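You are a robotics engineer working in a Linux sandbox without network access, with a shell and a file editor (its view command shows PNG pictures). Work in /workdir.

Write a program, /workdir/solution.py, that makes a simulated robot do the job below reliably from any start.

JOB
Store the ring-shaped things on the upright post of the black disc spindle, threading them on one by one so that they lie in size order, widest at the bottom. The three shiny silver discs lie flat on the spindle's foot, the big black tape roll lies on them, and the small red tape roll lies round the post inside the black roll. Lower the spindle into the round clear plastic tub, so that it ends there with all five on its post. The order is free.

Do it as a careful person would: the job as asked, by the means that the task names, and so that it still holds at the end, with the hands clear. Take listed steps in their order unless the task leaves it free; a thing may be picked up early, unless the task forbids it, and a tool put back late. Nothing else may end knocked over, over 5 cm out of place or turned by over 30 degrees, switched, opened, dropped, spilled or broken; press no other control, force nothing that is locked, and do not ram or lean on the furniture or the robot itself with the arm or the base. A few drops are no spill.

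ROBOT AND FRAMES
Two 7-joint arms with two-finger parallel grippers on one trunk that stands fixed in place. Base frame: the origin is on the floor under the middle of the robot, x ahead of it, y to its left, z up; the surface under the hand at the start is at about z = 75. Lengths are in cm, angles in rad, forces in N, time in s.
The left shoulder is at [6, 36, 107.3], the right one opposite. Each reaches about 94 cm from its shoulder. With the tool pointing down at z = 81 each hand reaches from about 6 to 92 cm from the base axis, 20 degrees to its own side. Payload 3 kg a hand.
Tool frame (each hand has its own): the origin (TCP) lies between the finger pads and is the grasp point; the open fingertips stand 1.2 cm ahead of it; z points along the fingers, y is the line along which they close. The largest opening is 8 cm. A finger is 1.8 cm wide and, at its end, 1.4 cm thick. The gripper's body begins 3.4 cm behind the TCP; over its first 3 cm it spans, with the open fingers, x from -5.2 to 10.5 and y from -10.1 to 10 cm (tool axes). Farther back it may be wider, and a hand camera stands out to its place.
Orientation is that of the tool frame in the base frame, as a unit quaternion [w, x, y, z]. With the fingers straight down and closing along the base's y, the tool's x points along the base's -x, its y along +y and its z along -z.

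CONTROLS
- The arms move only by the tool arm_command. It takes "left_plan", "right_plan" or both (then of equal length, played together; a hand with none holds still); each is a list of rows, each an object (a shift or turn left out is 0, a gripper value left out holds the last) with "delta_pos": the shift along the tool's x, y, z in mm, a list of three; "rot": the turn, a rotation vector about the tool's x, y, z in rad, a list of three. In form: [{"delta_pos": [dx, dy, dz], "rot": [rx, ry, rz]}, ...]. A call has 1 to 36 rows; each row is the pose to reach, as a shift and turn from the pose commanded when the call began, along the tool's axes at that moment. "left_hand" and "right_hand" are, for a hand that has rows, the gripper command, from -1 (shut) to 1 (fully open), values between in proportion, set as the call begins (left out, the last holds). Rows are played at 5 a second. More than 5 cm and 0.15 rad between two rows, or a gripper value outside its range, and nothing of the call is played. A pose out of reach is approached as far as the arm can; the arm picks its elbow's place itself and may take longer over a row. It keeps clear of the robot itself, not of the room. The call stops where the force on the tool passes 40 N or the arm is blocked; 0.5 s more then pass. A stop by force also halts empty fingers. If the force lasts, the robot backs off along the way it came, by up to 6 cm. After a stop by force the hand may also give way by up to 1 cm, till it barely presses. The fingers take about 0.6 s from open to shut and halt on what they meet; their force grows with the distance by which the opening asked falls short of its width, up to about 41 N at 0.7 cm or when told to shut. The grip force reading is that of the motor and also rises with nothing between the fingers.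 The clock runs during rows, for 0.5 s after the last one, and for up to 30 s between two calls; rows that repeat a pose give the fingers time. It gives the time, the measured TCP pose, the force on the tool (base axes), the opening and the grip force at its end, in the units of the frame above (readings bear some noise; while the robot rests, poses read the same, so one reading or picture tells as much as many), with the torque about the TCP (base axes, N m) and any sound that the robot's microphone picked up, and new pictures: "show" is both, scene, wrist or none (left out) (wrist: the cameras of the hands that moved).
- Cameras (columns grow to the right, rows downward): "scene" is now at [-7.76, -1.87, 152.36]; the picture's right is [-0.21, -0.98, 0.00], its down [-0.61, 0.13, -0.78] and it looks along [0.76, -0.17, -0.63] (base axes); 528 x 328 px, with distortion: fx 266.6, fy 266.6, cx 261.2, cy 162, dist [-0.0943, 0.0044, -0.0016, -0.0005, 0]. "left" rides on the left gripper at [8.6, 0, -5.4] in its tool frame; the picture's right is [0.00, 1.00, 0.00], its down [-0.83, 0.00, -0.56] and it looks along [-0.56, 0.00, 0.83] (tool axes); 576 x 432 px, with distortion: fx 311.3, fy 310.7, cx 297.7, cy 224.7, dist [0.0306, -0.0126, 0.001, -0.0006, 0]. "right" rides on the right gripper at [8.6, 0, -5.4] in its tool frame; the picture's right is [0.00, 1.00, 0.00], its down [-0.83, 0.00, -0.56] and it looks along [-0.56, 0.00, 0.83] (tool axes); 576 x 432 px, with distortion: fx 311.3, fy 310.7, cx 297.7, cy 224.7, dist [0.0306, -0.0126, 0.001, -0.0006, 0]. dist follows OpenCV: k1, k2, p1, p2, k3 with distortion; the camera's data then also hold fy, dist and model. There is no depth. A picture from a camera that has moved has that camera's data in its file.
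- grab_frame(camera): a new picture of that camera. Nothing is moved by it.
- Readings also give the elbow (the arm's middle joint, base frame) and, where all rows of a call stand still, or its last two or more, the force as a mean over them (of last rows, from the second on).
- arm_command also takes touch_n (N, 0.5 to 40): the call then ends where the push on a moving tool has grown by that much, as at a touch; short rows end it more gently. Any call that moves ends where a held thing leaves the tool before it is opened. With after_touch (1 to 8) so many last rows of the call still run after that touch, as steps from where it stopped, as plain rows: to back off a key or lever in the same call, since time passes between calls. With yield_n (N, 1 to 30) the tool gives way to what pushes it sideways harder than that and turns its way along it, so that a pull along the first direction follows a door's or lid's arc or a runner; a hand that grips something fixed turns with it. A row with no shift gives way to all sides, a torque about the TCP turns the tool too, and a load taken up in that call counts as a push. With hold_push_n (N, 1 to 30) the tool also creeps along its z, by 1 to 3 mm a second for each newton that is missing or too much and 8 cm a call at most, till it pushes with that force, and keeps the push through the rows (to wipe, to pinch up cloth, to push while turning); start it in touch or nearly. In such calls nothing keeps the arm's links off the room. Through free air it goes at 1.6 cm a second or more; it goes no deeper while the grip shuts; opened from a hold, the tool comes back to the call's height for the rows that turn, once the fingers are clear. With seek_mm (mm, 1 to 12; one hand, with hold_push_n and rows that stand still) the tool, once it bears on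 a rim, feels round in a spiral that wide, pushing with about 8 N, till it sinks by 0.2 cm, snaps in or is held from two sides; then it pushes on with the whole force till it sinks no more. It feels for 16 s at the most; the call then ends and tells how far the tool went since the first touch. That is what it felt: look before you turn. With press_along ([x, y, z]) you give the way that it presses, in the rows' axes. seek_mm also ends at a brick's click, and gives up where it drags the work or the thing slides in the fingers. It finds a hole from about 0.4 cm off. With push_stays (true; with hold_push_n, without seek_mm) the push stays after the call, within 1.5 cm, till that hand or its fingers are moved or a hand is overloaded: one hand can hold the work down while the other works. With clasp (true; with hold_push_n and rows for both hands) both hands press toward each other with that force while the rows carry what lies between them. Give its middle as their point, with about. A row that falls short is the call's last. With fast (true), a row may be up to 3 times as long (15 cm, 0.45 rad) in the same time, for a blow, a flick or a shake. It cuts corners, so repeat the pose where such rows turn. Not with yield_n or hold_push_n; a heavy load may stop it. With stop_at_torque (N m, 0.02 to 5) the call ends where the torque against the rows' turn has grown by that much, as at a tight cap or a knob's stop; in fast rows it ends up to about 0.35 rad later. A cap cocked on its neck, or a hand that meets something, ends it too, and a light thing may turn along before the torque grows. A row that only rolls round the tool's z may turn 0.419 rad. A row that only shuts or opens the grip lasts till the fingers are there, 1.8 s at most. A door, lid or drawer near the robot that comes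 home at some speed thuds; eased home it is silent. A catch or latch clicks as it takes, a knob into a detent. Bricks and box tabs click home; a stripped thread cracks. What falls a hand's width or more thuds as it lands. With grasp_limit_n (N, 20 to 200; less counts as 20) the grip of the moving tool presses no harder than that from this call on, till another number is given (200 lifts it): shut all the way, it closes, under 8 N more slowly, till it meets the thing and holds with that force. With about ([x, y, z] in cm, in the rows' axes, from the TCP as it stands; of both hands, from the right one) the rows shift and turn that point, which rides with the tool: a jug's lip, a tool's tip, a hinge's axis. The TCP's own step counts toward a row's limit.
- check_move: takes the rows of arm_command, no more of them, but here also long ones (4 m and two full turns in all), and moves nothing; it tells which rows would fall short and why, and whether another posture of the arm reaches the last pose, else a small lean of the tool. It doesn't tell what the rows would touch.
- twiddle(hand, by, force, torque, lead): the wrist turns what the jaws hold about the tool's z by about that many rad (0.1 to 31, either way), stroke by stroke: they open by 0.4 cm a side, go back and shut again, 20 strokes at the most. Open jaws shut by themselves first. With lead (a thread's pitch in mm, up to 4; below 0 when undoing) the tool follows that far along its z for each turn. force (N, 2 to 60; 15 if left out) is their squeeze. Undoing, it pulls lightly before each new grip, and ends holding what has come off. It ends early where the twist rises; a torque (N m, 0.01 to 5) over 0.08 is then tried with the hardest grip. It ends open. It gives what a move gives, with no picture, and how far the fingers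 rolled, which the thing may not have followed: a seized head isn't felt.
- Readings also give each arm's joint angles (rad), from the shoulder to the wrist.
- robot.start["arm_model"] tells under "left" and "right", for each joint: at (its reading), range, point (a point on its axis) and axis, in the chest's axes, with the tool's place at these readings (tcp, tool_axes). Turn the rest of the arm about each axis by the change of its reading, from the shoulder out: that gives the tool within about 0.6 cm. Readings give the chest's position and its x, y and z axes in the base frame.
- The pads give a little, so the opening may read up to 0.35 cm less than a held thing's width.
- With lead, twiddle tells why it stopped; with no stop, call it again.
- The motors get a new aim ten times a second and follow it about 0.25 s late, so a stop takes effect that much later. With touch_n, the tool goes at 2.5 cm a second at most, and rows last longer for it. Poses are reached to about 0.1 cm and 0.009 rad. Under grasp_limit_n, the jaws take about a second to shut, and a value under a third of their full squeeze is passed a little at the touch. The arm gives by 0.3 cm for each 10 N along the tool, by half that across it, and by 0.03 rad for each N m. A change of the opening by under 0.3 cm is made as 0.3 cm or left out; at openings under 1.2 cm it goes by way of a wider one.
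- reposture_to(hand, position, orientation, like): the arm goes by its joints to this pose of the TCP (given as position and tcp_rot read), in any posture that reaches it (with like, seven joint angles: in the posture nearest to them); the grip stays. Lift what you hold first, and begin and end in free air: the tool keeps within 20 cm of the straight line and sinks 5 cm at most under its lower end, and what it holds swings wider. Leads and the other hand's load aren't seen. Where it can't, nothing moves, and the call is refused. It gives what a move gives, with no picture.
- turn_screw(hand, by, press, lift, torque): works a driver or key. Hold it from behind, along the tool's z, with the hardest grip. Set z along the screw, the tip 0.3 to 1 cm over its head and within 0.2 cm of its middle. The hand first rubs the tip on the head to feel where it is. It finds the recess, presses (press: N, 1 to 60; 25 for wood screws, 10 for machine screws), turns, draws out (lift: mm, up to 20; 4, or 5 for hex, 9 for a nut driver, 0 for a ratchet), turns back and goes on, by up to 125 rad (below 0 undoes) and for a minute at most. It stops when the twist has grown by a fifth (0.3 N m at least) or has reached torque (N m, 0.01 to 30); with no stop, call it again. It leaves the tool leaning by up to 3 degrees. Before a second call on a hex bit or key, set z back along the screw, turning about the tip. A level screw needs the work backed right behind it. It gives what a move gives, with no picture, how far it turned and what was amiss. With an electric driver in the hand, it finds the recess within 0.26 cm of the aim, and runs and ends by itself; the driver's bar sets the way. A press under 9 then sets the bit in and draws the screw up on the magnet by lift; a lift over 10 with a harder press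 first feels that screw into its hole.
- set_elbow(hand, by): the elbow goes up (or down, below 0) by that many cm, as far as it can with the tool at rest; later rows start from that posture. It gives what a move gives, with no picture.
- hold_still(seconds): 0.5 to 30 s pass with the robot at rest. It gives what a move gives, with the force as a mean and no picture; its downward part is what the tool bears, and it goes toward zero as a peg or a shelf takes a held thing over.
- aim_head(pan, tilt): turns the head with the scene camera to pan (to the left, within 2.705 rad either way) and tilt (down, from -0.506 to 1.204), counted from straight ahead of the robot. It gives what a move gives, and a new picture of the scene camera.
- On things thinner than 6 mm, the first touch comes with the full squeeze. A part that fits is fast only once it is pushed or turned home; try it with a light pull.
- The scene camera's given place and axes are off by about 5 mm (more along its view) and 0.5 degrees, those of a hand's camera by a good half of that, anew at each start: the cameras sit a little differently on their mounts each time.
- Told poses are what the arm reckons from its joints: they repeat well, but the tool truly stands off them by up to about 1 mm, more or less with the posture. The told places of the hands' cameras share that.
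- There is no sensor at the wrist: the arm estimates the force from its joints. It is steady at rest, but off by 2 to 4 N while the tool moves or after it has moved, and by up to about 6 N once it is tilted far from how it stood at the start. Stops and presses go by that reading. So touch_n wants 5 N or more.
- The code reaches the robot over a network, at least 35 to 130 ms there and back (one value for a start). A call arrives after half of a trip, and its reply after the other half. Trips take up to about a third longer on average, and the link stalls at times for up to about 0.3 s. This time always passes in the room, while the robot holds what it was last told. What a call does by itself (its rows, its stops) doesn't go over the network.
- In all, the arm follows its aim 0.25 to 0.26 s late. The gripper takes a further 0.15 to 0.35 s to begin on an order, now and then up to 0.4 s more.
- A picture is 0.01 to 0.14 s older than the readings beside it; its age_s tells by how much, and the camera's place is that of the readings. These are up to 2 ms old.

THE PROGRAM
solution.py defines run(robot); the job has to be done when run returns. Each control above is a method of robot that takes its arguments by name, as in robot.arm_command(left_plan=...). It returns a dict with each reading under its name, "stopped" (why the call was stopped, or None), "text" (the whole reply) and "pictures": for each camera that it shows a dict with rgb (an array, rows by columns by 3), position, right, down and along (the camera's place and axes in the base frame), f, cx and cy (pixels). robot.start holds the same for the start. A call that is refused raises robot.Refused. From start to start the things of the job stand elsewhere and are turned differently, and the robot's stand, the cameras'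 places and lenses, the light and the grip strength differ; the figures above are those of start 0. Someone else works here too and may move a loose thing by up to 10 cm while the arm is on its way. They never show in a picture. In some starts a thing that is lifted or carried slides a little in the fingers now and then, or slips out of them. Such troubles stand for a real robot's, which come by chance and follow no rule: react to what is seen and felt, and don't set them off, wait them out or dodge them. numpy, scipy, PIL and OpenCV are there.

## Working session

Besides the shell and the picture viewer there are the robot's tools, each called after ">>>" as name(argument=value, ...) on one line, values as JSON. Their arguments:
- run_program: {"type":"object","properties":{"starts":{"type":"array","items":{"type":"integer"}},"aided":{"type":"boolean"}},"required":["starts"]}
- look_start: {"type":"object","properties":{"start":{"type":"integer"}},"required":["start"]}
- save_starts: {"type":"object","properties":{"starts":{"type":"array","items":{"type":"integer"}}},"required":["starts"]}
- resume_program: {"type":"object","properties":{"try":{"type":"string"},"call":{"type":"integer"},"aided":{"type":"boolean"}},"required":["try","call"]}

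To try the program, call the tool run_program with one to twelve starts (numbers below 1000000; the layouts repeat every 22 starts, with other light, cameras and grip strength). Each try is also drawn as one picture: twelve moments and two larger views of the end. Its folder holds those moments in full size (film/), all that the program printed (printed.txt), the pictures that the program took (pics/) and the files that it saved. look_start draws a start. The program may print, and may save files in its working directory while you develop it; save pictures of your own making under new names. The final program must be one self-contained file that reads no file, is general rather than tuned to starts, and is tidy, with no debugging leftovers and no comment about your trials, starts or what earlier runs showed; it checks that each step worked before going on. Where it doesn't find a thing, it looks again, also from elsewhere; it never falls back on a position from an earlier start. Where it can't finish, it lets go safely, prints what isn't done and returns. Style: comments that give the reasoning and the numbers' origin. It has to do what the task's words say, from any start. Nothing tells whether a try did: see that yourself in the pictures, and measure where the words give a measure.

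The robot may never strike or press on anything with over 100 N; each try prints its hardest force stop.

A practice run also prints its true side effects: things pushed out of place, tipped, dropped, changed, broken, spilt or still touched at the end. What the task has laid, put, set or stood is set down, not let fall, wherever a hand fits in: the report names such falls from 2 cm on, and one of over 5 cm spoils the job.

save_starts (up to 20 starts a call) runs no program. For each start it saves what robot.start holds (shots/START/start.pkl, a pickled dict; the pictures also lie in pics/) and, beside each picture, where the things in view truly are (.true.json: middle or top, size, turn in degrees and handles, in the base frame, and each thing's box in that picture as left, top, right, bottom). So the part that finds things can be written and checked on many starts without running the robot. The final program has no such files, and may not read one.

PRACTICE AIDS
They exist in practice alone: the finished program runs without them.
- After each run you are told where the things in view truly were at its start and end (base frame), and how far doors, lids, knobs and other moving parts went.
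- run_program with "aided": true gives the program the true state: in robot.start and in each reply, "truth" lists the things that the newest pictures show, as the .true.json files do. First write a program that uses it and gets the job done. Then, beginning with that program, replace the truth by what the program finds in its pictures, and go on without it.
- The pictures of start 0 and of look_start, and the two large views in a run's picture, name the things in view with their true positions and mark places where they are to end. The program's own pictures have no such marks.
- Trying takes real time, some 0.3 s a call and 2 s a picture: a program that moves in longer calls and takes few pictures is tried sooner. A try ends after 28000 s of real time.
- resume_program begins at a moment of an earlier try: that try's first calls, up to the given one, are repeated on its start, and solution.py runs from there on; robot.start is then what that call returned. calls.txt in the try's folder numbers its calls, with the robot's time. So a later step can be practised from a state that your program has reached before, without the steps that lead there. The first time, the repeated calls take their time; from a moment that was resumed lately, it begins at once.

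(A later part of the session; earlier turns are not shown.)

```bash
cd /workdir && cat parts/p1_head.py parts/p3_arm.py parts/p4_desk.py
```

```text
"""Thread three discs and two tape rolls onto a spindle, and lower the spindle into its tub.

A disc is wider than the jaws open and lies flat, so it is first slid a little over the desk's
edge and then taken by its rim, with the hand on its side. That hand reaches 10 cm below the disc,
so it can follow the disc down the post only beside the desk: the spindle is brought to the edge.
No finger fits between the two rolls, so the red one is set down first and the black one round it.

Each step looks again just before it acts and checks its result. Whatever goes otherwise than
planned raises Setback: the hands put back what they hold, and the desk is surveyed anew.

Lengths are in cm and in the base frame unless a comment says otherwise.
"""
from collections import namedtuple
from contextlib import suppress
from copy import copy
from dataclasses import dataclass
from itertools import permutations, product

import cv2
import numpy as np
from scipy.optimize import least_squares
from scipy.spatial.transform import Rotation

HANDS = ("left", "right")
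UP = np.array([0.0, 0.0, 1.0])
DOWN = np.diag([-1.0, 1.0, -1.0])  # tool axes with the fingers straight down
# From the robot's description: the desk's height, and a hand's camera in its tool frame (its place,
# and its right, down and viewing axes as columns).
DESK_Z = 75.0
CAMERA_PLACE = np.array([8.6, 0.0, -5.4])
CAMERA_AXES = np.array([[0.0, 1.0, 0.0], [-0.827, 0.0, -0.562], [-0.562, 0.0, 0.827]]).T
CAMERA_SLANT = 34.2  # degrees between its view and the fingers

# Sizes of the things, as measured in close pictures flattened onto their top faces.
RADIUS = {"disc": 6.0, "spindle": 6.05, "red": 3.1, "black": 5.75, "tub": 6.5}
HEIGHT = {"disc": 0.12, "spindle": 11.0, "red": 1.9, "black": 4.8, "tub": 7.3}
NAME = {"disc": "disc", "spindle": "spindle", "red": "red roll", "black": "black roll", "tub": "tub"}
SINGLE_KINDS = ("spindle", "red", "black", "tub")
DISC_COUNT = 3
FOOT_HEIGHT = 0.6
STACK_HEIGHT = FOOT_HEIGHT + DISC_COUNT * HEIGHT["disc"]
POST_RADIUS = 0.65
TUB_FLOOR = 0.35


class Setback(Exception):
    """A step did not work; the job goes on from a fresh look at the desk."""

    def __init__(self, message, weight=1):
        super().__init__(message)
        self.weight = weight  # what is unlikely to mend counts as several setbacks


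def turn(axis, degrees):
    """Rotation matrix about a base axis ('x', 'y', 'z') or about a unit vector."""
    axis = np.eye(3)["xyz".index(axis)] if isinstance(axis, str) else axis
    return Rotation.from_rotvec(axis * np.radians(degrees)).as_matrix()


def at_height(point, z):
    return np.array([point[0], point[1], z], float)


def apart(a, b):
    """Distance of two points as seen from above."""
    return float(np.hypot(a[0] - b[0], a[1] - b[1]))



# --------------------------------------------------------------------------------------------
# Moving. A pose is the TCP's position with the tool's axes as the columns of a matrix.
# --------------------------------------------------------------------------------------------

Pose = namedtuple("Pose", "position axes")
FREE_Z = 98.0  # a change of posture may sink 5 cm and swing the hand; the post reaches z = 86
REST_JOINTS = np.array([0.0, -0.2, 0.0, 2.3, 0.0, 1.1, 0.0])  # elbow up, fingers down
SIDE_JOINTS = np.array([1.45, 0.87, -0.21, 2.26, -1.83, 1.41, -1.55])  # elbow out, fingers level
JOINT_MARGIN = 0.2  # rad that a planned posture keeps from the joints' limits
FEEL, GUARD = 5.0, 8.0  # N: the lightest touch that the arm can tell, and one clear of its drift


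def attitude(yaw, lean):
    """Tool axes: fingers down, leant away from the camera's side by lean, then turned by yaw."""
    return turn("z", yaw) @ turn("y", lean) @ DOWN


def viewpoint(target, distance, axes):
    """The pose in which the hand's camera looks at target from that distance."""
    return Pose(target - axes @ (CAMERA_PLACE + distance * CAMERA_AXES[:, 2]), axes)


def raised(pose, height):
    return Pose(pose.position + height * UP, pose.axes)


def above(pose):
    return Pose(at_height(pose.position, max(pose.position[2], FREE_Z)), pose.axes)


def between(start, end, step, twist=0.12):
    """Poses from start (left out) to end, at most step cm and twist rad apart."""
    shift, spin = end.position - start.position, Rotation.from_matrix(start.axes.T @ end.axes).as_rotvec()
    count = int(max(np.linalg.norm(shift) / step, np.linalg.norm(spin) / twist)) + 1
    return [Pose(start.position + share * shift, start.axes @ Rotation.from_rotvec(share * spin).as_matrix())
            for share in np.arange(1, count + 1) / count]


def polyline(poses, step, twist=0.12):
    return [pose for start, end in zip(poses, poses[1:]) for pose in between(start, end, step, twist)]


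class Linkage:
    """An arm's joints, to choose postures from which a whole movement stays within their range."""

    def __init__(self, start, hand):
        model = start["arm_model"][hand]
        axes, origin = np.array(start["chest axes"]), np.array(start["chest position"])
        self.zero, (self.low, self.high) = np.array(model["at"]), np.array(model["range"]).T
        self.points, self.axes = np.array(model["point"]) @ axes + origin, np.array(model["axis"]) @ axes
        self.tool = Pose(np.array(model["tcp"]) @ axes + origin, (np.array(model["tool_axes"]) @ axes).T)

    def forward(self, joints):
        """The tool's pose and how it changes with each joint (30 cm weigh as much as 1 rad)."""
        rotation, shift, points, axes = np.eye(3), np.zeros(3), [], []
        turns = Rotation.from_rotvec(self.axes * (joints - self.zero)[:, None]).as_matrix()
        for point, axis, joint_turn in zip(self.points, self.axes, turns):
            points.append(rotation @ point + shift)
            axes.append(rotation @ axis)
            shift, rotation = shift + rotation @ (point - joint_turn @ point), rotation @ joint_turn
        position = rotation @ self.tool.position + shift
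        slopes = np.hstack([np.cross(axes, position - points) / 30, axes]).T
        return Pose(position, rotation @ self.tool.axes), slopes

    def solve(self, pose, joints):
        """Joint angles near the given ones for a pose, and their margin (below 0: out of reach)."""
        for rounds_left in range(50, 0, -1):
            reached, slopes = self.forward(joints)
            error = np.r_[(pose.position - reached.position) / 30,
                          Rotation.from_matrix(pose.axes @ reached.axes.T).as_rotvec()]
            inverse = slopes.T @ np.linalg.inv(slopes @ slopes.T + 1e-3 * np.eye(6))
            change = inverse @ error
            if rounds_left > 8:  # the spare joint eases those that are near a limit
                strain = (2 * joints - self.low - self.high) / (self.high - self.low)
                change -= (np.eye(7) - inverse @ slopes) @ (0.6 * strain ** 5)
            joints = np.clip(joints + change * min(1, 0.3 / (np.abs(change).max() + 1e-9)), self.low, self.high)
        margin = min((joints - self.low).min(), (self.high - joints).min())
        return joints, margin if np.linalg.norm(error) < 0.01 else -1.0

    def posture(self, poses):
        """Joint angles above the first pose from which rows reach all the poses, or None."""
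        best, best_margin = None, JOINT_MARGIN
        for roll in (-2.6, -0.8, 1.0):  # the wrist may wind either way
            first, least = self.solve(above(poses[0]), np.r_[REST_JOINTS[:6], roll])
            joints = first
            for pose in polyline([above(poses[0]), *poses], 25.0, 0.8):
                if least > best_margin:
                    joints, margin = self.solve(pose, joints)
                    least = min(least, margin)
            if least > best_margin:
                best, best_margin = first, least + 0.05
        return best


class Arm:
    """One hand and its camera. A move that is stopped or falls short raises Setback."""

    def __init__(self, robot, hand):
        self.robot, self.hand, self.side = robot, hand, 1.0 if hand == "left" else -1.0
        self.linkage = Linkage(robot.start, hand)
        self.camera_fix = np.zeros(6)
        self.rest = Pose(np.array([42.0, 42.0 * self.side, 108.0]), DOWN)  # out of the other's way
        self.way_out = []  # poses that lead from beside the desk back into free air
        self.trail = None  # the poses gone through since a thing was taken; None with empty fingers
        self.loose_opening = 8.0
        self._read(robot.start)

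    def _read(self, reply):
        w, x, y, z = reply[f"{self.hand}_tcp_rot"]
        self.position = np.array(reply[f"{self.hand}_position"], float)
        self.axes = Rotation.from_quat([x, y, z, w]).as_matrix()
        self.opening = reply[f"{self.hand}_gripper_width"]

    @property
    def pose(self):
        return Pose(self.position, self.axes)

    def look(self):
        picture = self.robot.grab_frame(camera=self.hand)["pictures"][self.hand]
        return View(picture, self.camera_fix, self.opening)

    def follow(self, poses, step=3.0, opening=None, touch=None):
        """Go straight from pose to pose, step cm a row. True if a touch of that many N ended it."""
        ahead = polyline([self.pose, *poses], step)
        options = {} if touch is None else {"touch_n": touch}
        if opening is not None:
            options[f"{self.hand}_hand"] = opening / 4 - 1
        while ahead:
            stretch, ahead = ahead[:36], ahead[36:]
            rows = [{"delta_pos": (10 * (pose.position - self.position) @ self.axes).tolist(),
                     "rot": Rotation.from_matrix(self.axes.T @ pose.axes).as_rotvec().tolist()}
                    for pose in stretch]
            reply = self.robot.arm_command(**{f"{self.hand}_plan": rows}, **options)
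            self._read(reply)
            if "left the tool" in (reply["stopped"] or ""):
                self.trail = None
            if self.trail is not None:
                reached = np.argmin([np.linalg.norm(pose.position - self.position) for pose in stretch])
                self.trail += stretch[:reached + 1]
            if touch and "as much as was asked" in (reply["stopped"] or ""):
                return True
            if reply["stopped"] or "out of reach" in reply["text"]:
                raise Setback(reply["stopped"] or f"a pose was out of the {self.hand} hand's reach")
        return False

    def move(self, position, axes=None, **how):
        return self.follow([Pose(np.array(position, float), self.axes if axes is None else axes)], **how)

    def move_to_height(self, z, **how):
        return self.move(at_height(self.position, z), **how)

    def take(self, width, loose_opening):
        """Shut the fingers on a thing of that width; they open to loose_opening to let it go."""
        self.move(self.position, opening=0.0)
        self.trail, self.loose_opening = [self.pose], loose_opening
        if abs(self.opening - width) > 0.5:  # the pads give by up to 0.35 cm
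            raise Setback(f"the {self.hand} fingers shut to {self.opening} cm, not {width}")

    def release(self):
        self.trail = None
        self.move(self.position, opening=self.loose_opening)

    def put_back(self):
        """Take what the hand holds back the way it came, which is known to be clear, and let go.

        A thing that has slid in the fingers stands before the way is at its end.
        """
        if self.trail is not None:
            way_back, self.trail = self.trail[::-1], None
            try:
                self.follow(way_back, step=1.6, touch=1.5 * GUARD)
            finally:
                self.release()

    def swing(self, pose, joints):
        """Change posture through free air."""
        x, y, z, w = Rotation.from_matrix(pose.axes).as_quat().tolist()
        goal = {"hand": self.hand, "position": pose.position.tolist(), "orientation": [w, x, y, z]}
        try:
            reply = self.robot.reposture_to(**goal, like=joints.tolist())
        except self.robot.Refused:  # its search for a way does not always succeed at once
            reply = self.robot.reposture_to(**goal, like=joints.tolist())
        self._read(reply)
        if reply["stopped"]:
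            raise Setback(reply["stopped"])

    def rise(self):
        while self.way_out:
            self.follow([self.way_out.pop()])
        if self.position[2] < FREE_Z - 0.5:
            self.move_to_height(FREE_Z)

    def travel(self, pose, joints=None, opening=8.0):
        """Up, across above everything on the desk, and down to the pose."""
        joints = self.linkage.posture([pose]) if joints is None else joints
        if joints is None:
            raise Setback(f"no posture of the {self.hand} arm reaches {pose.position.round()}")
        self.rise()
        self.swing(above(pose), joints)
        if pose.position[2] < FREE_Z or abs(opening - self.opening) > 0.3:
            self.follow([pose], opening=opening)

    def park(self):
        if np.linalg.norm(self.position - self.rest.position) > 2:
            self.rise()
            self.swing(self.rest, REST_JOINTS)


# --------------------------------------------------------------------------------------------
# Planning: where things can go on the desk, and how much room a hand has.
# --------------------------------------------------------------------------------------------

# Distances of a thing's middle behind the desk's edge.
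DISC_INSET = 3.0  # the disc overhangs by 3 cm: room for the lower finger, and far from tipping
STAND_INSET = 6.3  # the foot is wholly on the desk and the hand's body 2.8 cm in front of it
SIDE_REACH = 24.0  # farther from the middle, a level hand's wrist comes too near its shoulder
STAND_REACH = 12.0  # both hands reach a spindle this far from the middle
ELBOW_ROOM = 0.8  # gap that a sliding disc keeps from other things
STAND_RADIUS = 7.0  # room that is kept for the foot, with 1 cm for a slide that ends off its goal
CLUTTER_HEIGHT = 9.0  # what is not part of the job is taken to be as tall as the carton beside it


@dataclass(eq=False)
class Thing:
    kind: str
    place: np.ndarray


def hand_points(opening):
    """Points on the outside of fingers, body, camera and wrist, in tool axes."""
    half = opening / 2
    fingers = [(x, s * (half + y), z) for x in (-0.9, 0.9) for s in (-1, 1) for y, z in ((1.5, 1.2), (2.6, -2.2))]
    body = [(s * x, y, z) for s in (-1, 1) for y in np.linspace(-10, 10, 9) for x, z in ((2, -3.4), (3.2, -9))]
    bulges = [(x, y, z) for y in (-2, 2) for x, z in ((-5.2, -4.2), (-5.2, -8), (-5, -16), (9, -4.7), (10.9, -6.7))]
    return np.array(fingers + body + bulges)


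def way_is_free(starts, ends, others):
    """Whether a disc can slide straight from starts to ends (arrays) past the (radius, place)s."""
    way = ends - starts
    free = np.ones(way.shape[:-1], bool)
    for radius, place in others:
        offset = at_height(place, DESK_Z) - starts
        share = ((offset * way).sum(-1) / ((way * way).sum(-1) + 1e-9)).clip(0, 1)
        needed = radius + RADIUS["disc"] + ELBOW_ROOM
        least = np.minimum(needed, np.linalg.norm(offset, axis=-1) - 0.1)  # one that lies too near may move away
        free &= np.linalg.norm(offset - share[..., None] * way, axis=-1) >= least
        free &= np.linalg.norm(offset - way, axis=-1) >= needed
    return free


class Desk:
    """What a survey showed: the edge, the job's things and the spots where other things stand."""

    def __init__(self, edge, things, covered):
        self.edge, self.things = edge, things
        by_kind = {thing.kind: thing for thing in things}
        self.spindle, self.red, self.black, self.tub = (by_kind[kind] for kind in SINGLE_KINDS)
        foreign = covered[:, 0] > edge(covered[:, 1]) + 4
        for thing in things:
            foreign &= np.linalg.norm(covered - thing.place[:2], axis=1) > RADIUS[thing.kind] + 2.5
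        self.clutter = covered[foreign]
        self.pickups = np.array([self.behind_edge(y, DISC_INSET) for y in np.arange(1 - SIDE_REACH, SIDE_REACH)])
        spots = [self.behind_edge(y, inset) for y in np.arange(-44, 45, 2.0) for inset in np.arange(4, 21, 2.0)]
        self.parking = np.array([spot for spot in spots if self.clutter_gap(spot[None]) > RADIUS["disc"] + 1])

    @property
    def discs(self):
        return [thing for thing in self.things if thing.kind == "disc"]

    def behind_edge(self, y, inset):
        return np.array([self.edge(y) + inset, y, DESK_Z])

    def inset(self, place):
        return place[0] - self.edge(place[1])

    def clutter_gap(self, points):
        return np.linalg.norm(points[:, None, :2] - self.clutter, axis=2).min(initial=99.0)

    def off_post(self, thing):
        return apart(thing.place, self.spindle.place)

    def is_round_post(self, thing):
        return self.off_post(thing) < RADIUS[thing.kind] / 2

    def is_over_foot(self, thing):
        return self.off_post(thing) < RADIUS["spindle"] + RADIUS[thing.kind]

    @property
    def load(self):
        """The spindle and the rolls that are round its post, from the bottom up."""
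        return list(filter(self.is_round_post, (self.spindle, self.red, self.black)))

    def spindle_is_at_edge(self):
        return abs(self.inset(self.spindle.place) - STAND_INSET) < 1.0 and abs(self.spindle.place[1]) < STAND_REACH + 2

    def can_take(self, disc):
        return -1.5 < self.inset(disc.place) - DISC_INSET < 0.6 and abs(disc.place[1]) < SIDE_REACH

    def spot_aside(self, moved):
        """A place out of the way for a roll, with room for the fingers round it."""
        def merit(spot):
            gaps = [apart(spot, thing.place) - RADIUS[thing.kind] for thing in self.things if thing is not moved]
            return min(self.inset(spot), *gaps, 10.0) + 0.05 * abs(spot[1]) - 0.02 * apart(spot, moved.place)

        return max(self.parking, key=merit).copy()

    def cost_of_staying(self, disc, stand):
        """What it costs later on, in cm of sliding, to leave a disc where it is while the spindle goes to the stand."""
        if apart(disc.place, stand) < RADIUS["disc"] + RADIUS["spindle"] + ELBOW_ROOM:
            return np.inf
        if self.can_take(disc):
            return 0.0
        others = [(RADIUS[thing.kind], thing.place) for thing in (self.red, self.black, self.tub)]
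        return 20.0 if way_is_free(disc.place, self.pickups, [*others, (STAND_RADIUS, stand)]).any() else 29.0

    def plan_stand(self):
        """A place for the spindle at the edge (or None), and the slides (disc, goal) that must clear it."""
        best = np.inf, None, []
        goals = np.vstack([self.pickups, self.parking])
        # Costs are cm of sliding; a disc that is left out of a level hand's reach needs about 25 more.
        later = np.r_[np.zeros(len(self.pickups)), np.full(len(self.parking), 25.0)]
        for y, order in product(np.arange(-STAND_REACH, STAND_REACH + 1), permutations(self.discs)):
            stand = self.behind_edge(y, STAND_INSET)
            gap = min(apart(thing.place, stand) - RADIUS[thing.kind] - RADIUS["spindle"]
                      for thing in (self.red, self.black, self.tub))
            cost, slides = 0.4 * abs(y) + max(0.0, 5 - gap) ** 2 if gap > 1 else np.inf, []
            beside_stand = np.linalg.norm(goals - stand, axis=1) > STAND_RADIUS + RADIUS["disc"] + ELBOW_ROOM
            places = {thing: thing.place for thing in self.things}
            for disc in order:
                others = [(RADIUS[thing.kind], place) for thing, place in places.items() if thing is not disc]
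                fits = way_is_free(disc.place, goals, others) & beside_stand
                costs = np.where(fits, 5 + np.linalg.norm(goals - disc.place, axis=1) + later, np.inf)
                staying = self.cost_of_staying(disc, stand)
                cost += min(staying, costs.min())
                if costs.min() < staying:
                    places[disc] = goals[costs.argmin()]
                    slides.append((disc, places[disc]))
            if cost < best[0]:
                best = cost, stand, slides
        return best[1:]

    def plan_fetch(self):
        """The next slide (disc, goal) on a disc's shortest way to the edge, by one corner at most, or None."""
        least, slide = np.inf, None
        for disc in self.discs:
            others = [(RADIUS[thing.kind] + 0.5 * (thing is self.spindle), thing.place)
                      for thing in self.things if thing is not disc]
            corners = np.vstack([self.pickups, self.parking])
            corners = corners[way_is_free(disc.place, corners, others)][:, None]
            onward = np.linalg.norm(self.pickups - corners, axis=2)
            costs = np.linalg.norm(corners - disc.place, axis=2) + onward + 10 * (onward > 0)
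            costs = np.where(way_is_free(corners, self.pickups, others), costs, np.inf).min(1)
            if costs.min(initial=np.inf) < least:
                least, slide = costs.min(), (disc, corners[costs.argmin(), 0])
        return slide

    def obstacles(self, handled):
        """All but the handled things as upright cylinders (place, radius, z of the top)."""
        for thing in self.things:
            shapes = [(RADIUS[thing.kind], HEIGHT[thing.kind])]
            if thing is self.spindle:
                shapes = [(POST_RADIUS, HEIGHT["spindle"]), (RADIUS["spindle"], STACK_HEIGHT)]
            if thing not in handled:
                yield from ((thing.place, radius, thing.place[2] + height) for radius, height in shapes)

    def crowding(self, pose, opening, handled):
        """A cost that grows as a hand in this pose comes within 4 cm of things it does not handle."""
        points = pose.position + hand_points(opening) @ pose.axes.T
        cost = max(0.0, 4 - self.clutter_gap(points[points[:, 2] < DESK_Z + CLUTTER_HEIGHT])) ** 2
        for place, radius, top in self.obstacles([*handled, *self.discs]):
            beside = np.linalg.norm(points[:, :2] - place[:2], axis=1) - radius
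            gap = np.maximum(beside, points[:, 2] - top).min(initial=4.0)
            cost += (4 - gap) ** 2 + 50 * (gap < 0.8)
        return cost

    def plan_carry(self, start, end, carried, clearance):
        """Poses that take held things from start to above end, with that much room under them.

        They stay low and rise only over bare desk, so that a thing that slips out lands softly and flat.
        """
        bottom = carried[0].place + RADIUS[carried[0].kind] * np.vstack([spokes(18), spokes(9) / 2, np.zeros(3)])
        points = np.vstack([hand_points(8.0), (bottom - start.position) @ start.axes])
        poses, heights = [start, *between(start, end, 1.4)], []
        for pose in poses:
            places = pose.position + points @ pose.axes.T
            over_clutter = np.linalg.norm(places[:, None, :2] - self.clutter, axis=2).min(1, initial=99.0) < 1.5
            ground = DESK_Z + CLUTTER_HEIGHT * over_clutter
            for thing in set(self.things) - set(carried):
                over = np.linalg.norm(places[:, :2] - thing.place[:2], axis=1) < RADIUS[thing.kind] + 1.5
                ground = np.maximum(ground, (thing.place[2] + HEIGHT[thing.kind]) * over)
            heights.append(pose.position[2] + (ground + clearance - places[:, 2]).max())
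        # Each pose is as high as its neighbours need, so that the slopes between them are clear too.
        return [Pose(at_height(pose.position, max(heights[max(0, n - 1):n + 2])), pose.axes)
                for n, pose in enumerate(poses)]
```

```bash
cd /workdir && cat parts/p2_vision.py parts/p2b_survey.py
```

```text
# --------------------------------------------------------------------------------------------
# Seeing. Every thing is a set of coaxial circles of known size. The discs mirror the room and
# the desk glares, so things are found by these outlines; colour only tells them apart.
# --------------------------------------------------------------------------------------------

# A ring is the outline of a round wall. near and far are its heights above the thing's underside
# on the side toward the camera and on the other: a wall stands out by its lower edge in front and
# by its upper edge behind. tint is the way in RGB in which the inside differs (zero: any way).
Ring = namedtuple("Ring", "radius near far tint")
Sight = namedtuple("Sight", "place score")  # a thing's place is the middle of its underside
ANY, PALER, DARKER = np.zeros(3), np.array([0.0, 0.6, 0.8]), np.array([-0.8, -0.5, -0.3])
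BLUER, CARDBOARD = np.array([-0.6, 0.0, 0.8]), np.array([0.4, 0.9, 0.2])
RINGS = {
    "disc": [Ring(6.0, 0.02, 0.12, ANY), Ring(1.9, 0.13, 0.13, ANY), Ring(0.75, 0.12, 0.0, ANY)],
    "pressed disc": [Ring(6.0, 0.02, 0.12, ANY)],  # the fingertips hide its hub
    "spindle": [Ring(6.04, 0.03, 0.5, ANY)],
    "stack": [Ring(6.02, 0.03, STACK_HEIGHT, ANY)],  # the spindle with all discs on its foot
    "post": [Ring(POST_RADIUS, 11.0, 11.0, ANY)],
    # Inside the black roll the post has half the contrast. From aside, it shows by the lower edge of its bevel.
    "shaded post": [Ring(POST_RADIUS, 10.7, 10.7, 2 * BLUER)],
    "red": [Ring(3.1, 0.0, 1.9, ANY), Ring(2.05, 1.9, 1.9, CARDBOARD)],
    "black": [Ring(5.75, 0.0, 4.8, DARKER), Ring(4.1, 4.8, 4.8, CARDBOARD), Ring(3.78, 4.8, 4.8, -CARDBOARD)],
    "tub": [Ring(6.55, 7.0, 7.3, PALER), Ring(6.33, 7.4, 6.9, -PALER), Ring(6.44, 0.15, 0.4, BLUER)],
}
# The post's flanks: the height from which they show, and their tint.
FLANKS = {"spindle": (2.0, DARKER), "stack": (4.0, ANY), "shaded post": (5.0, 2 * BLUER)}
WARM = 0.14  # halfway between the warmth of the orange desk (0.22) and that of the grey floor (0.05)
EDGE_STEP = 2.5  # grey levels per pixel; weaker slopes are grain or shading
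# A thing in plain view scores about 0.9, chance patterns stay under 0.5. Where a thing is expected,
# there are few patterns to choose from, so less proof is needed than in a search of the whole desk.
LIKELY, SURE = 0.53, 0.62


class View:
    """A hand camera's picture. fix is the camera's offset from its told pose, in its own axes."""

    def __init__(self, picture, fix, opening):
        self.image = cv2.GaussianBlur(np.asarray(picture["rgb"], np.float32), (0, 0), 0.8)
        self.focal = np.array([picture["f"], picture.get("fy", picture["f"])], float)
        self.centre = np.array([picture["cx"], picture["cy"]], float)
        self.dist = np.array(picture.get("dist", np.zeros(5)), float)
        axes = np.column_stack([picture["right"], picture["down"], picture["along"]])
        self.told = np.array(picture["position"], float), Rotation.from_matrix(axes).as_matrix()
        self.correct(fix)
        self.free = self._beside_fingers(opening)

    def correct(self, fix):
        position, axes = self.told
        self.position = position + axes @ fix[:3]
        self.axes = axes @ Rotation.from_rotvec(fix[3:]).as_matrix()

    def leant(self, lean, pivot):
        """The view in the frame of a thing that leans by these angles about x and y through the pivot."""
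        view, back = copy(self), Rotation.from_rotvec([*lean, 0.0]).as_matrix().T
        view.position, view.axes = pivot + back @ (self.position - pivot), back @ self.axes
        return view

    def _beside_fingers(self, opening):
        """Mask of the pixels that the hand's own fingers leave free (outline in tool axes)."""
        mask = np.ones(self.image.shape[:2], np.uint8)
        position, axes = self.told
        pad = [(0.0, 1.2), (1.5, 1.2), (0.0, -0.7), (1.5, -0.7)]
        shank = [(0.6, -0.7), (1.5, -0.7), (1.2, -3.4), (2.6, -2.2), (2.6, -3.4)]
        for side in (-1, 1):
            for part in (pad, shank):
                corners = np.array([[x, side * (opening / 2 + y), z] for x in (-1, 1) for y, z in part])
                pixels = self.project(position + (corners - CAMERA_PLACE) @ CAMERA_AXES @ axes.T)
                cv2.fillConvexPoly(mask, cv2.convexHull(pixels.astype(np.int32)), 0)
        return cv2.erode(mask, np.ones((9, 9), np.uint8), borderValue=0).astype(np.float32)

    def project(self, points):
        local = (points - self.position) @ self.axes
        depth = np.maximum(local[..., 2], 1e-3)
        x, y = np.clip(local[..., 0] / depth, -2, 2), np.clip(local[..., 1] / depth, -2, 2)
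        k1, k2, p1, p2, k3 = self.dist
        r2 = np.minimum(x * x + y * y, 2.0)  # the lens model holds only inside the picture
        gain = 1 + r2 * (k1 + r2 * (k2 + r2 * k3))
        bent = [x * gain + 2 * p1 * x * y + p2 * (r2 + 2 * x * x),
                y * gain + p1 * (r2 + 2 * y * y) + 2 * p2 * x * y]
        return np.stack(bent, -1) * self.focal + self.centre

    @staticmethod
    def _sample(image, pixels):
        grid = pixels.reshape(pixels.shape[0], -1, 2).astype(np.float32)
        return cv2.remap(image, grid, None, cv2.INTER_LINEAR).reshape(pixels.shape[:-1] + image.shape[2:])

    def colour(self, pixels):
        return self._sample(self.image, pixels)

    def shows(self, pixels):
        return self._sample(self.free, pixels) > 0.99

    def flatten(self, xs, ys, z):
        """The picture redrawn on a grid in the level plane z, and where it is valid."""
        x, y = np.meshgrid(xs, ys, indexing="ij")
        pixels = self.project(np.stack([x, y, np.full_like(x, z)], -1))
        return self.colour(pixels), self.shows(pixels)

    def ring_colour(self, place, radius, height):
        """Median colour on a level circle; NaN where none of it is in view."""
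        pixels = self.project(place + radius * spokes(36) + height * UP)
        seen = self.shows(pixels)
        return np.median(self.colour(pixels)[seen], 0) if seen.any() else np.full(3, np.nan)


def spokes(count):
    angle = np.arange(count) * 2 * np.pi / count
    return np.stack([np.cos(angle), np.sin(angle), np.zeros(count)], -1)


def warmth(colour):
    """How much red outweighs blue, whatever the brightness."""
    return (colour[..., 0] - colour[..., 2]) / (colour.sum(-1) + 20)


def outline(view, kind, place):
    """Points of the outline relative to place, with tangent, outward direction, tint, ring number."""
    toward = at_height(view.position - place, 0)
    parts = []
    for number, ring in enumerate(RINGS[kind]):
        out = spokes(int(24 + 12 * ring.radius))
        height = np.where(out @ toward > ring.radius, ring.near, ring.far)
        parts.append((ring.radius * out + np.outer(height, UP), np.cross(UP, out), out,
                      np.tile(ring.tint, (len(out), 1)), np.full(len(out), number)))
    if kind in FLANKS and np.linalg.norm(toward) > 4:  # they show only from aside
        lowest, tint = FLANKS[kind]
        flank = np.cross(UP, toward) / np.linalg.norm(toward)
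        out, height = np.repeat([flank, -flank], 16, 0), np.tile(np.linspace(lowest, 10.5, 16), 2)
        parts.append((POST_RADIUS * out + np.outer(height, UP), np.tile(UP, (32, 1)), out,
                      np.tile(tint, (32, 1)), np.full(32, 1)))
    return [np.concatenate(column) for column in zip(*parts)]


Edges = namedtuple("Edges", "points pixels normals ring seen found")


def find_edges(view, kind, place, window):
    """For each outline point, the best edge within window pixels across the outline."""
    points, tangent, out, tint, ring = outline(view, kind, place)
    pixels = view.project(place + points)
    along = view.project(place + points + 0.01 * tangent) - pixels
    normals = along[:, ::-1] * [1, -1] / (np.linalg.norm(along, axis=1, keepdims=True) + 1e-12)
    outward = view.project(place + points + 0.01 * out) - pixels
    normals *= np.where((normals * outward).sum(1) < 0, -1, 1)[:, None]
    steps = np.arange(-window - 1, window + 1.01, 0.5)
    profile = view.colour(pixels[:, None] + steps[None, :, None] * normals[:, None])
    fall, steps = profile[:, :-2] - profile[:, 2:], steps[1:-1]
    slope = np.where(tint.any(1)[:, None], (fall * tint[:, None]).sum(2), np.linalg.norm(fall, axis=2))
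    middle = slope[:, 1:-1]
    peak = (middle >= slope[:, :-2]) & (middle > slope[:, 2:]) & (middle > EDGE_STEP)
    merit = peak * np.sqrt(np.abs(middle)) * np.exp(-(steps[1:-1] / window) ** 2)
    best, rows = merit.argmax(1) + 1, np.arange(len(points))
    before, top, after = slope[rows, best - 1], slope[rows, best], slope[rows, best + 1]
    shift = steps[best] + np.clip(0.25 * (after - before) / (2 * top - before - after + 1e-6), -0.25, 0.25)
    seen = view.shows(pixels + window * normals) & view.shows(pixels - window * normals)
    return Edges(points, pixels + shift[:, None] * normals, normals, ring, seen, seen & peak.any(1))


def misfit(view, edges, place):
    """How many pixels each found edge lies off the outline of the thing at place."""
    return ((view.project(place + edges.points) - edges.pixels) * edges.normals).sum(1)


def fit(view, kind, place, freedoms):
    """Pull a guessed place onto the picture's edges. Gives it and each ring's share that fits.

    The freedoms are the first so many of: x, y, height, and two angles of lean about the middle of the top.
    """
    def frame(state):  # angles count in tenths of a rad, which shift an outline about as much as a cm
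        return view.leant(state[3:] / 10, state[:3] + HEIGHT[kind] * UP) if freedoms > 3 else view

    def errors(state):
        return misfit(frame(state), edges, state[:3])

    state, axes = np.r_[place, 0.0, 0.0], np.eye(5)[:freedoms]
    per_cm = view.focal[0] / np.linalg.norm(view.position - place)
    for window in (max(3.0, round(0.5 * per_cm)), max(2.5, round(0.25 * per_cm)), 2.5, 2.0):
        edges = find_edges(frame(state), kind, state[:3], window)
        for _ in range(5):  # damped Gauss-Newton steps, in which stray edges count little
            error = errors(state)
            slopes = np.stack([errors(state + 0.01 * axis) - error for axis in axes], 1) / 0.01
            weight = edges.found / (1 + (error / (0.3 * window)) ** 2)
            normal = slopes.T @ (slopes * weight[:, None]) + np.eye(freedoms)
            state -= np.linalg.solve(normal, slopes.T @ (weight * error)) @ axes
    good = edges.found & (np.abs(errors(state)) < max(1.0, 0.08 * per_cm))
    # A ring of which less than a third is in view cannot earn a full share.
    shares = [good[on].sum() / max(edges.seen[on].sum(), on.sum() / 3)
              for on in (edges.ring == n for n in np.unique(edges.ring))]
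    return state[:3], shares


def post_shows(view, place):
    """Whether it is dark along a post at place."""
    pixels = view.project(place + np.outer(np.linspace(4.0, 10.0, 14), UP))
    greens = view.colour(pixels)[view.shows(pixels), 1]
    dark = greens < 0.5 * np.percentile(view.image[::8, ::8, 0], 85)  # it has 0.3 of the desk's red
    return len(dark) > 4 and dark.mean() > 0.7


def check(view, kind, guess, free_height=False):
    """Fit a thing near the guess, and score from 0 to 1 how surely it is one of this kind."""
    place, shares = fit(view, kind, guess, 3 if free_height else 2)
    if kind in ("red", "black") and np.mean(shares) < 0.7:  # a roll that has slipped may lean on something
        leaning = fit(view, kind, place, 5)
        if np.mean(leaning[1]) > np.mean(shares) + 0.15:  # two more freedoms always fit a little better
            place, shares = leaning
    if kind == "disc":
        # What a disc mirrors can mimic its two small rings, but no more than half of its rim.
        grey_hub = warmth(view.ring_colour(place, 1.35, 0.1)) < WARM
        weights, plausible = (0.45, 0.3, 0.25), grey_hub and shares[0] > 0.65
    elif kind == "pressed disc":
        weights, plausible = (1.0,), shares[0] > 0.65
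    elif kind == "shaded post":  # the weights make up for a part of its outline that is lost in the dark
        weights, plausible = (0.8, 0.35), post_shows(view, place)
    elif kind in ("spindle", "stack", "post"):
        # The foot is as wide as a disc, but no desk shows in its middle.
        holed = kind == "spindle" and warmth(view.ring_colour(place, 0.3, 0.0)) > 0.06
        weights, plausible = (0.7, 0.3) if len(shares) > 1 else (1.0,), post_shows(view, place) and not holed
    elif kind == "red":
        red, green, _ = view.ring_colour(place, 2.6, 1.9)
        weights, plausible = (0.4, 0.6), red > 1.1 * green  # glare leaves no more of its colour
    elif kind == "black":
        weights, plausible = (0.2, 0.5, 0.3), warmth(view.ring_colour(place, 4.9, 4.8)) < WARM
    else:
        weights, plausible = (0.45, 0.4, 0.15), True
    return Sight(place, plausible * np.dot(shares, weights[:len(shares)]))


def ring_votes(view, ring, xs, ys, z):
    """For each grid point, the share of a ring about it that lies on edges running along it."""
    cell = xs[1] - xs[0]
    flat, valid = view.flatten(xs, ys, z + ring.far)
    flat = cv2.GaussianBlur(flat, (0, 0), 0.8)
    valid = cv2.erode(valid.astype(np.uint8), np.ones((5, 5), np.uint8))
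    gx, gy = np.gradient(flat, axis=(0, 1))
    span = np.arange(-int(ring.radius / cell) - 3, int(ring.radius / cell) + 4) * cell
    kx, ky = np.meshgrid(span, span, indexing="ij")
    band = np.exp(-0.5 * ((np.hypot(kx, ky) - ring.radius) / (0.6 * cell)) ** 2)
    angle = np.arctan2(ky, kx)
    if not ring.tint.any():  # doubled angles make an edge count whichever side is brighter
        power = (gx * gx + gy * gy).sum(2) + (1.5 * EDGE_STEP) ** 2
        fields, angle = [(gx * gx - gy * gy).sum(2) / power, 2 * (gx * gy).sum(2) / power], 2 * angle
    else:
        gx, gy = -gx @ np.float32(ring.tint), -gy @ np.float32(ring.tint)
        fields = [g / np.sqrt(gx * gx + gy * gy + (1.5 * EDGE_STEP) ** 2) for g in (gx, gy)]
    kernels = [(band * wave / band.sum()).astype(np.float32) for wave in (np.cos(angle), np.sin(angle))]
    return sum(cv2.filter2D(f * valid, -1, k, borderType=cv2.BORDER_CONSTANT) for f, k in zip(fields, kernels))


def find(view, kind, near, reach, free_height=False):
    """The things of a kind that stand at near's height within reach of it, the surest first."""
    span = np.arange(-reach - 7.5, reach + 7.5, 0.2)
    xs, ys = near[0] + span, near[1] + span
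    votes = np.mean([ring_votes(view, ring, xs, ys, near[2]).clip(0) ** 2 for ring in RINGS[kind]], 0) ** 0.5
    votes[np.hypot(*np.meshgrid(span, span)) > reach] = 0
    peaks = np.argwhere((votes == cv2.dilate(votes, np.ones((9, 9)))) & (votes > 0.16))
    peaks = sorted(peaks, key=lambda ij: -votes[ij[0], ij[1]])[:10]
    return distinct([check(view, kind, [xs[i], ys[j], near[2]], free_height) for i, j in peaks])


def distinct(sights):
    """The sure sights, the surest first, without repeats."""
    kept = []
    for sight in sorted(sights, key=lambda s: -s.score):
        if sight.score > SURE and all(apart(sight.place, other.place) > 2.5 for other in kept):
            kept.append(sight)
    return kept


def locate(view, kind, near, reach=1.5, free_height=False):
    """The place of a thing that ought to be near. If its height is free, it may have slid down in the fingers."""
    offsets = [np.zeros(3), *0.3 * spokes(5), *0.6 * spokes(6)]  # a fit pulls in from about 0.4 cm off
    if free_height:
        offsets += [-depth * UP for depth in np.arange(0.5, 3.5, 0.5)]
    sights = [check(view, kind, near + offset, free_height) for offset in offsets]
    sights += find(view, kind, near, reach, free_height)
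    sights = [sight for sight in sights if sight.score > LIKELY and apart(sight.place, near) < reach + 0.5]
    if not sights:
        raise Setback(f"the {NAME.get(kind, kind)} is not where it was expected")
    return max(sights, key=lambda sight: sight.score).place


# --------------------------------------------------------------------------------------------
# Surveying: what several views of the desk tell together.
# --------------------------------------------------------------------------------------------

def in_view(view, kind, place):
    return view.shows(view.project(place + outline(view, kind, place)[0])).mean() > 0.6


def find_in_all(views, kind):
    """The things of a kind on the desk, scored over all views: a chance pattern suits only one."""
    # The height is left free, as a camera that is not yet calibrated may sit 1 cm off along its view.
    finds = [find(view, kind, at_height(view.position, DESK_Z), 40.0, True) for view in views]
    sights = []
    for place, _ in distinct(sum(finds, [])):
        scores = [max([s.score for s in found if apart(s.place, place) < 2.5], default=0) for found in finds]
        misses = sum(score == 0 and in_view(view, kind, place) for score, view in zip(scores, views))
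        sights.append(Sight(at_height(place, DESK_Z), sum(scores) - 0.3 * misses))
    return distinct(sights)


def calibrate(views, things):
    """Each hand's camera offset and the things' places, such that all pictures agree.

    views are (hand, View) and things (kind, place). Seen from several sides, a thing's place
    can be told from the camera's offset, which turns with the hand. Corrects the views in place.
    """
    expected = np.tile([0.3, 0.3, 0.6, 0.006, 0.006, 0.006], 2)  # the stated size of the offsets, cm and rad

    def apply(unknowns):
        for hand, view in views:
            view.correct(unknowns[:12].reshape(2, 6)[HANDS.index(hand)])
        return [at_height(xy, place[2]) for xy, (_, place) in zip(unknowns[12:].reshape(-1, 2), things)]

    def errors(unknowns):
        places = apply(unknowns)
        misfits = [misfit(view, edges, places[n])[edges.found] for view, n, edges in sightings]
        return np.concatenate([unknowns[:12] / expected, *misfits])

    unknowns = np.concatenate([np.zeros(12), *[place[:2] for _, place in things]])
    for _ in range(2):  # the second round takes the edges from the corrected views
        sightings = []
        for n, ((kind, _), guess) in enumerate(zip(things, apply(unknowns))):
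            for _, view in views:
                for sight in find(view, kind, guess, 2.5, True)[:1] if in_view(view, kind, guess) else []:
                    sightings.append((view, n, find_edges(view, kind, sight.place, 2.0)))
        unknowns = least_squares(errors, unknowns, loss="soft_l1", f_scale=0.5, x_scale="jac").x
    return unknowns[:12].reshape(2, 6), apply(unknowns)


def desk_edge(views):
    """The desk's front edge as a function x(y): where the grey floor first gives way to orange."""
    xs, ys = np.arange(25.0, 75.0, 0.1), np.arange(-50.0, 50.0, 1.0)
    points = []
    for view in views:
        flat, valid = view.flatten(xs, ys, DESK_Z)
        for y, warm, shown in zip(ys, warmth(flat).T, valid.T):
            first = np.argmax(shown & (warm > WARM))
            # 2 cm of floor must show. From in front of the edge, the desk's front face would pass for its top.
            if first > 20 and shown[first - 20:first].all() and xs[first] < view.position[0]:
                points.append((y, xs[first]))
    if len(points) < 30:
        raise Setback("the desk's edge was not found")
    y, x = np.transpose(points)
    line = np.poly1d([np.percentile(x, 30)])  # things that cover the edge only make it seem farther
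    for tolerance in (3.0, 1.5, 0.7, 0.3):
        near = np.abs(x - line(y)) <= max(tolerance, np.percentile(np.abs(x - line(y)), 25))
        line = np.poly1d(np.polyfit(y[near], x[near], 1))
    return line


def covered_spots(views):
    """Points of the desk's plane at which no view shows bare desk, which is reddish even in glare."""
    xs, ys = np.arange(35.0, 100.0, 1.0), np.arange(-70.0, 70.0, 1.0)
    seen, bare = 0, False
    for view in views:
        flat, valid = view.flatten(xs, ys, DESK_Z)
        seen, bare = seen + valid, bare | (valid & (flat[..., 0] > 1.12 * flat[..., 1] + 10))
    covered = cv2.morphologyEx(((seen > 0) & ~bare).astype(np.uint8), cv2.MORPH_OPEN, np.ones((3, 3)))
    return np.argwhere(covered) + [xs[0], ys[0]]
```

```bash
cd /workdir && cp solution.py my/final_v2.py && md5sum solution.py && python -m pyflakes solution.py 2>/dev/null | head
```

```text
80b22e07e523af064180d867a5d6e2f7  solution.py
```

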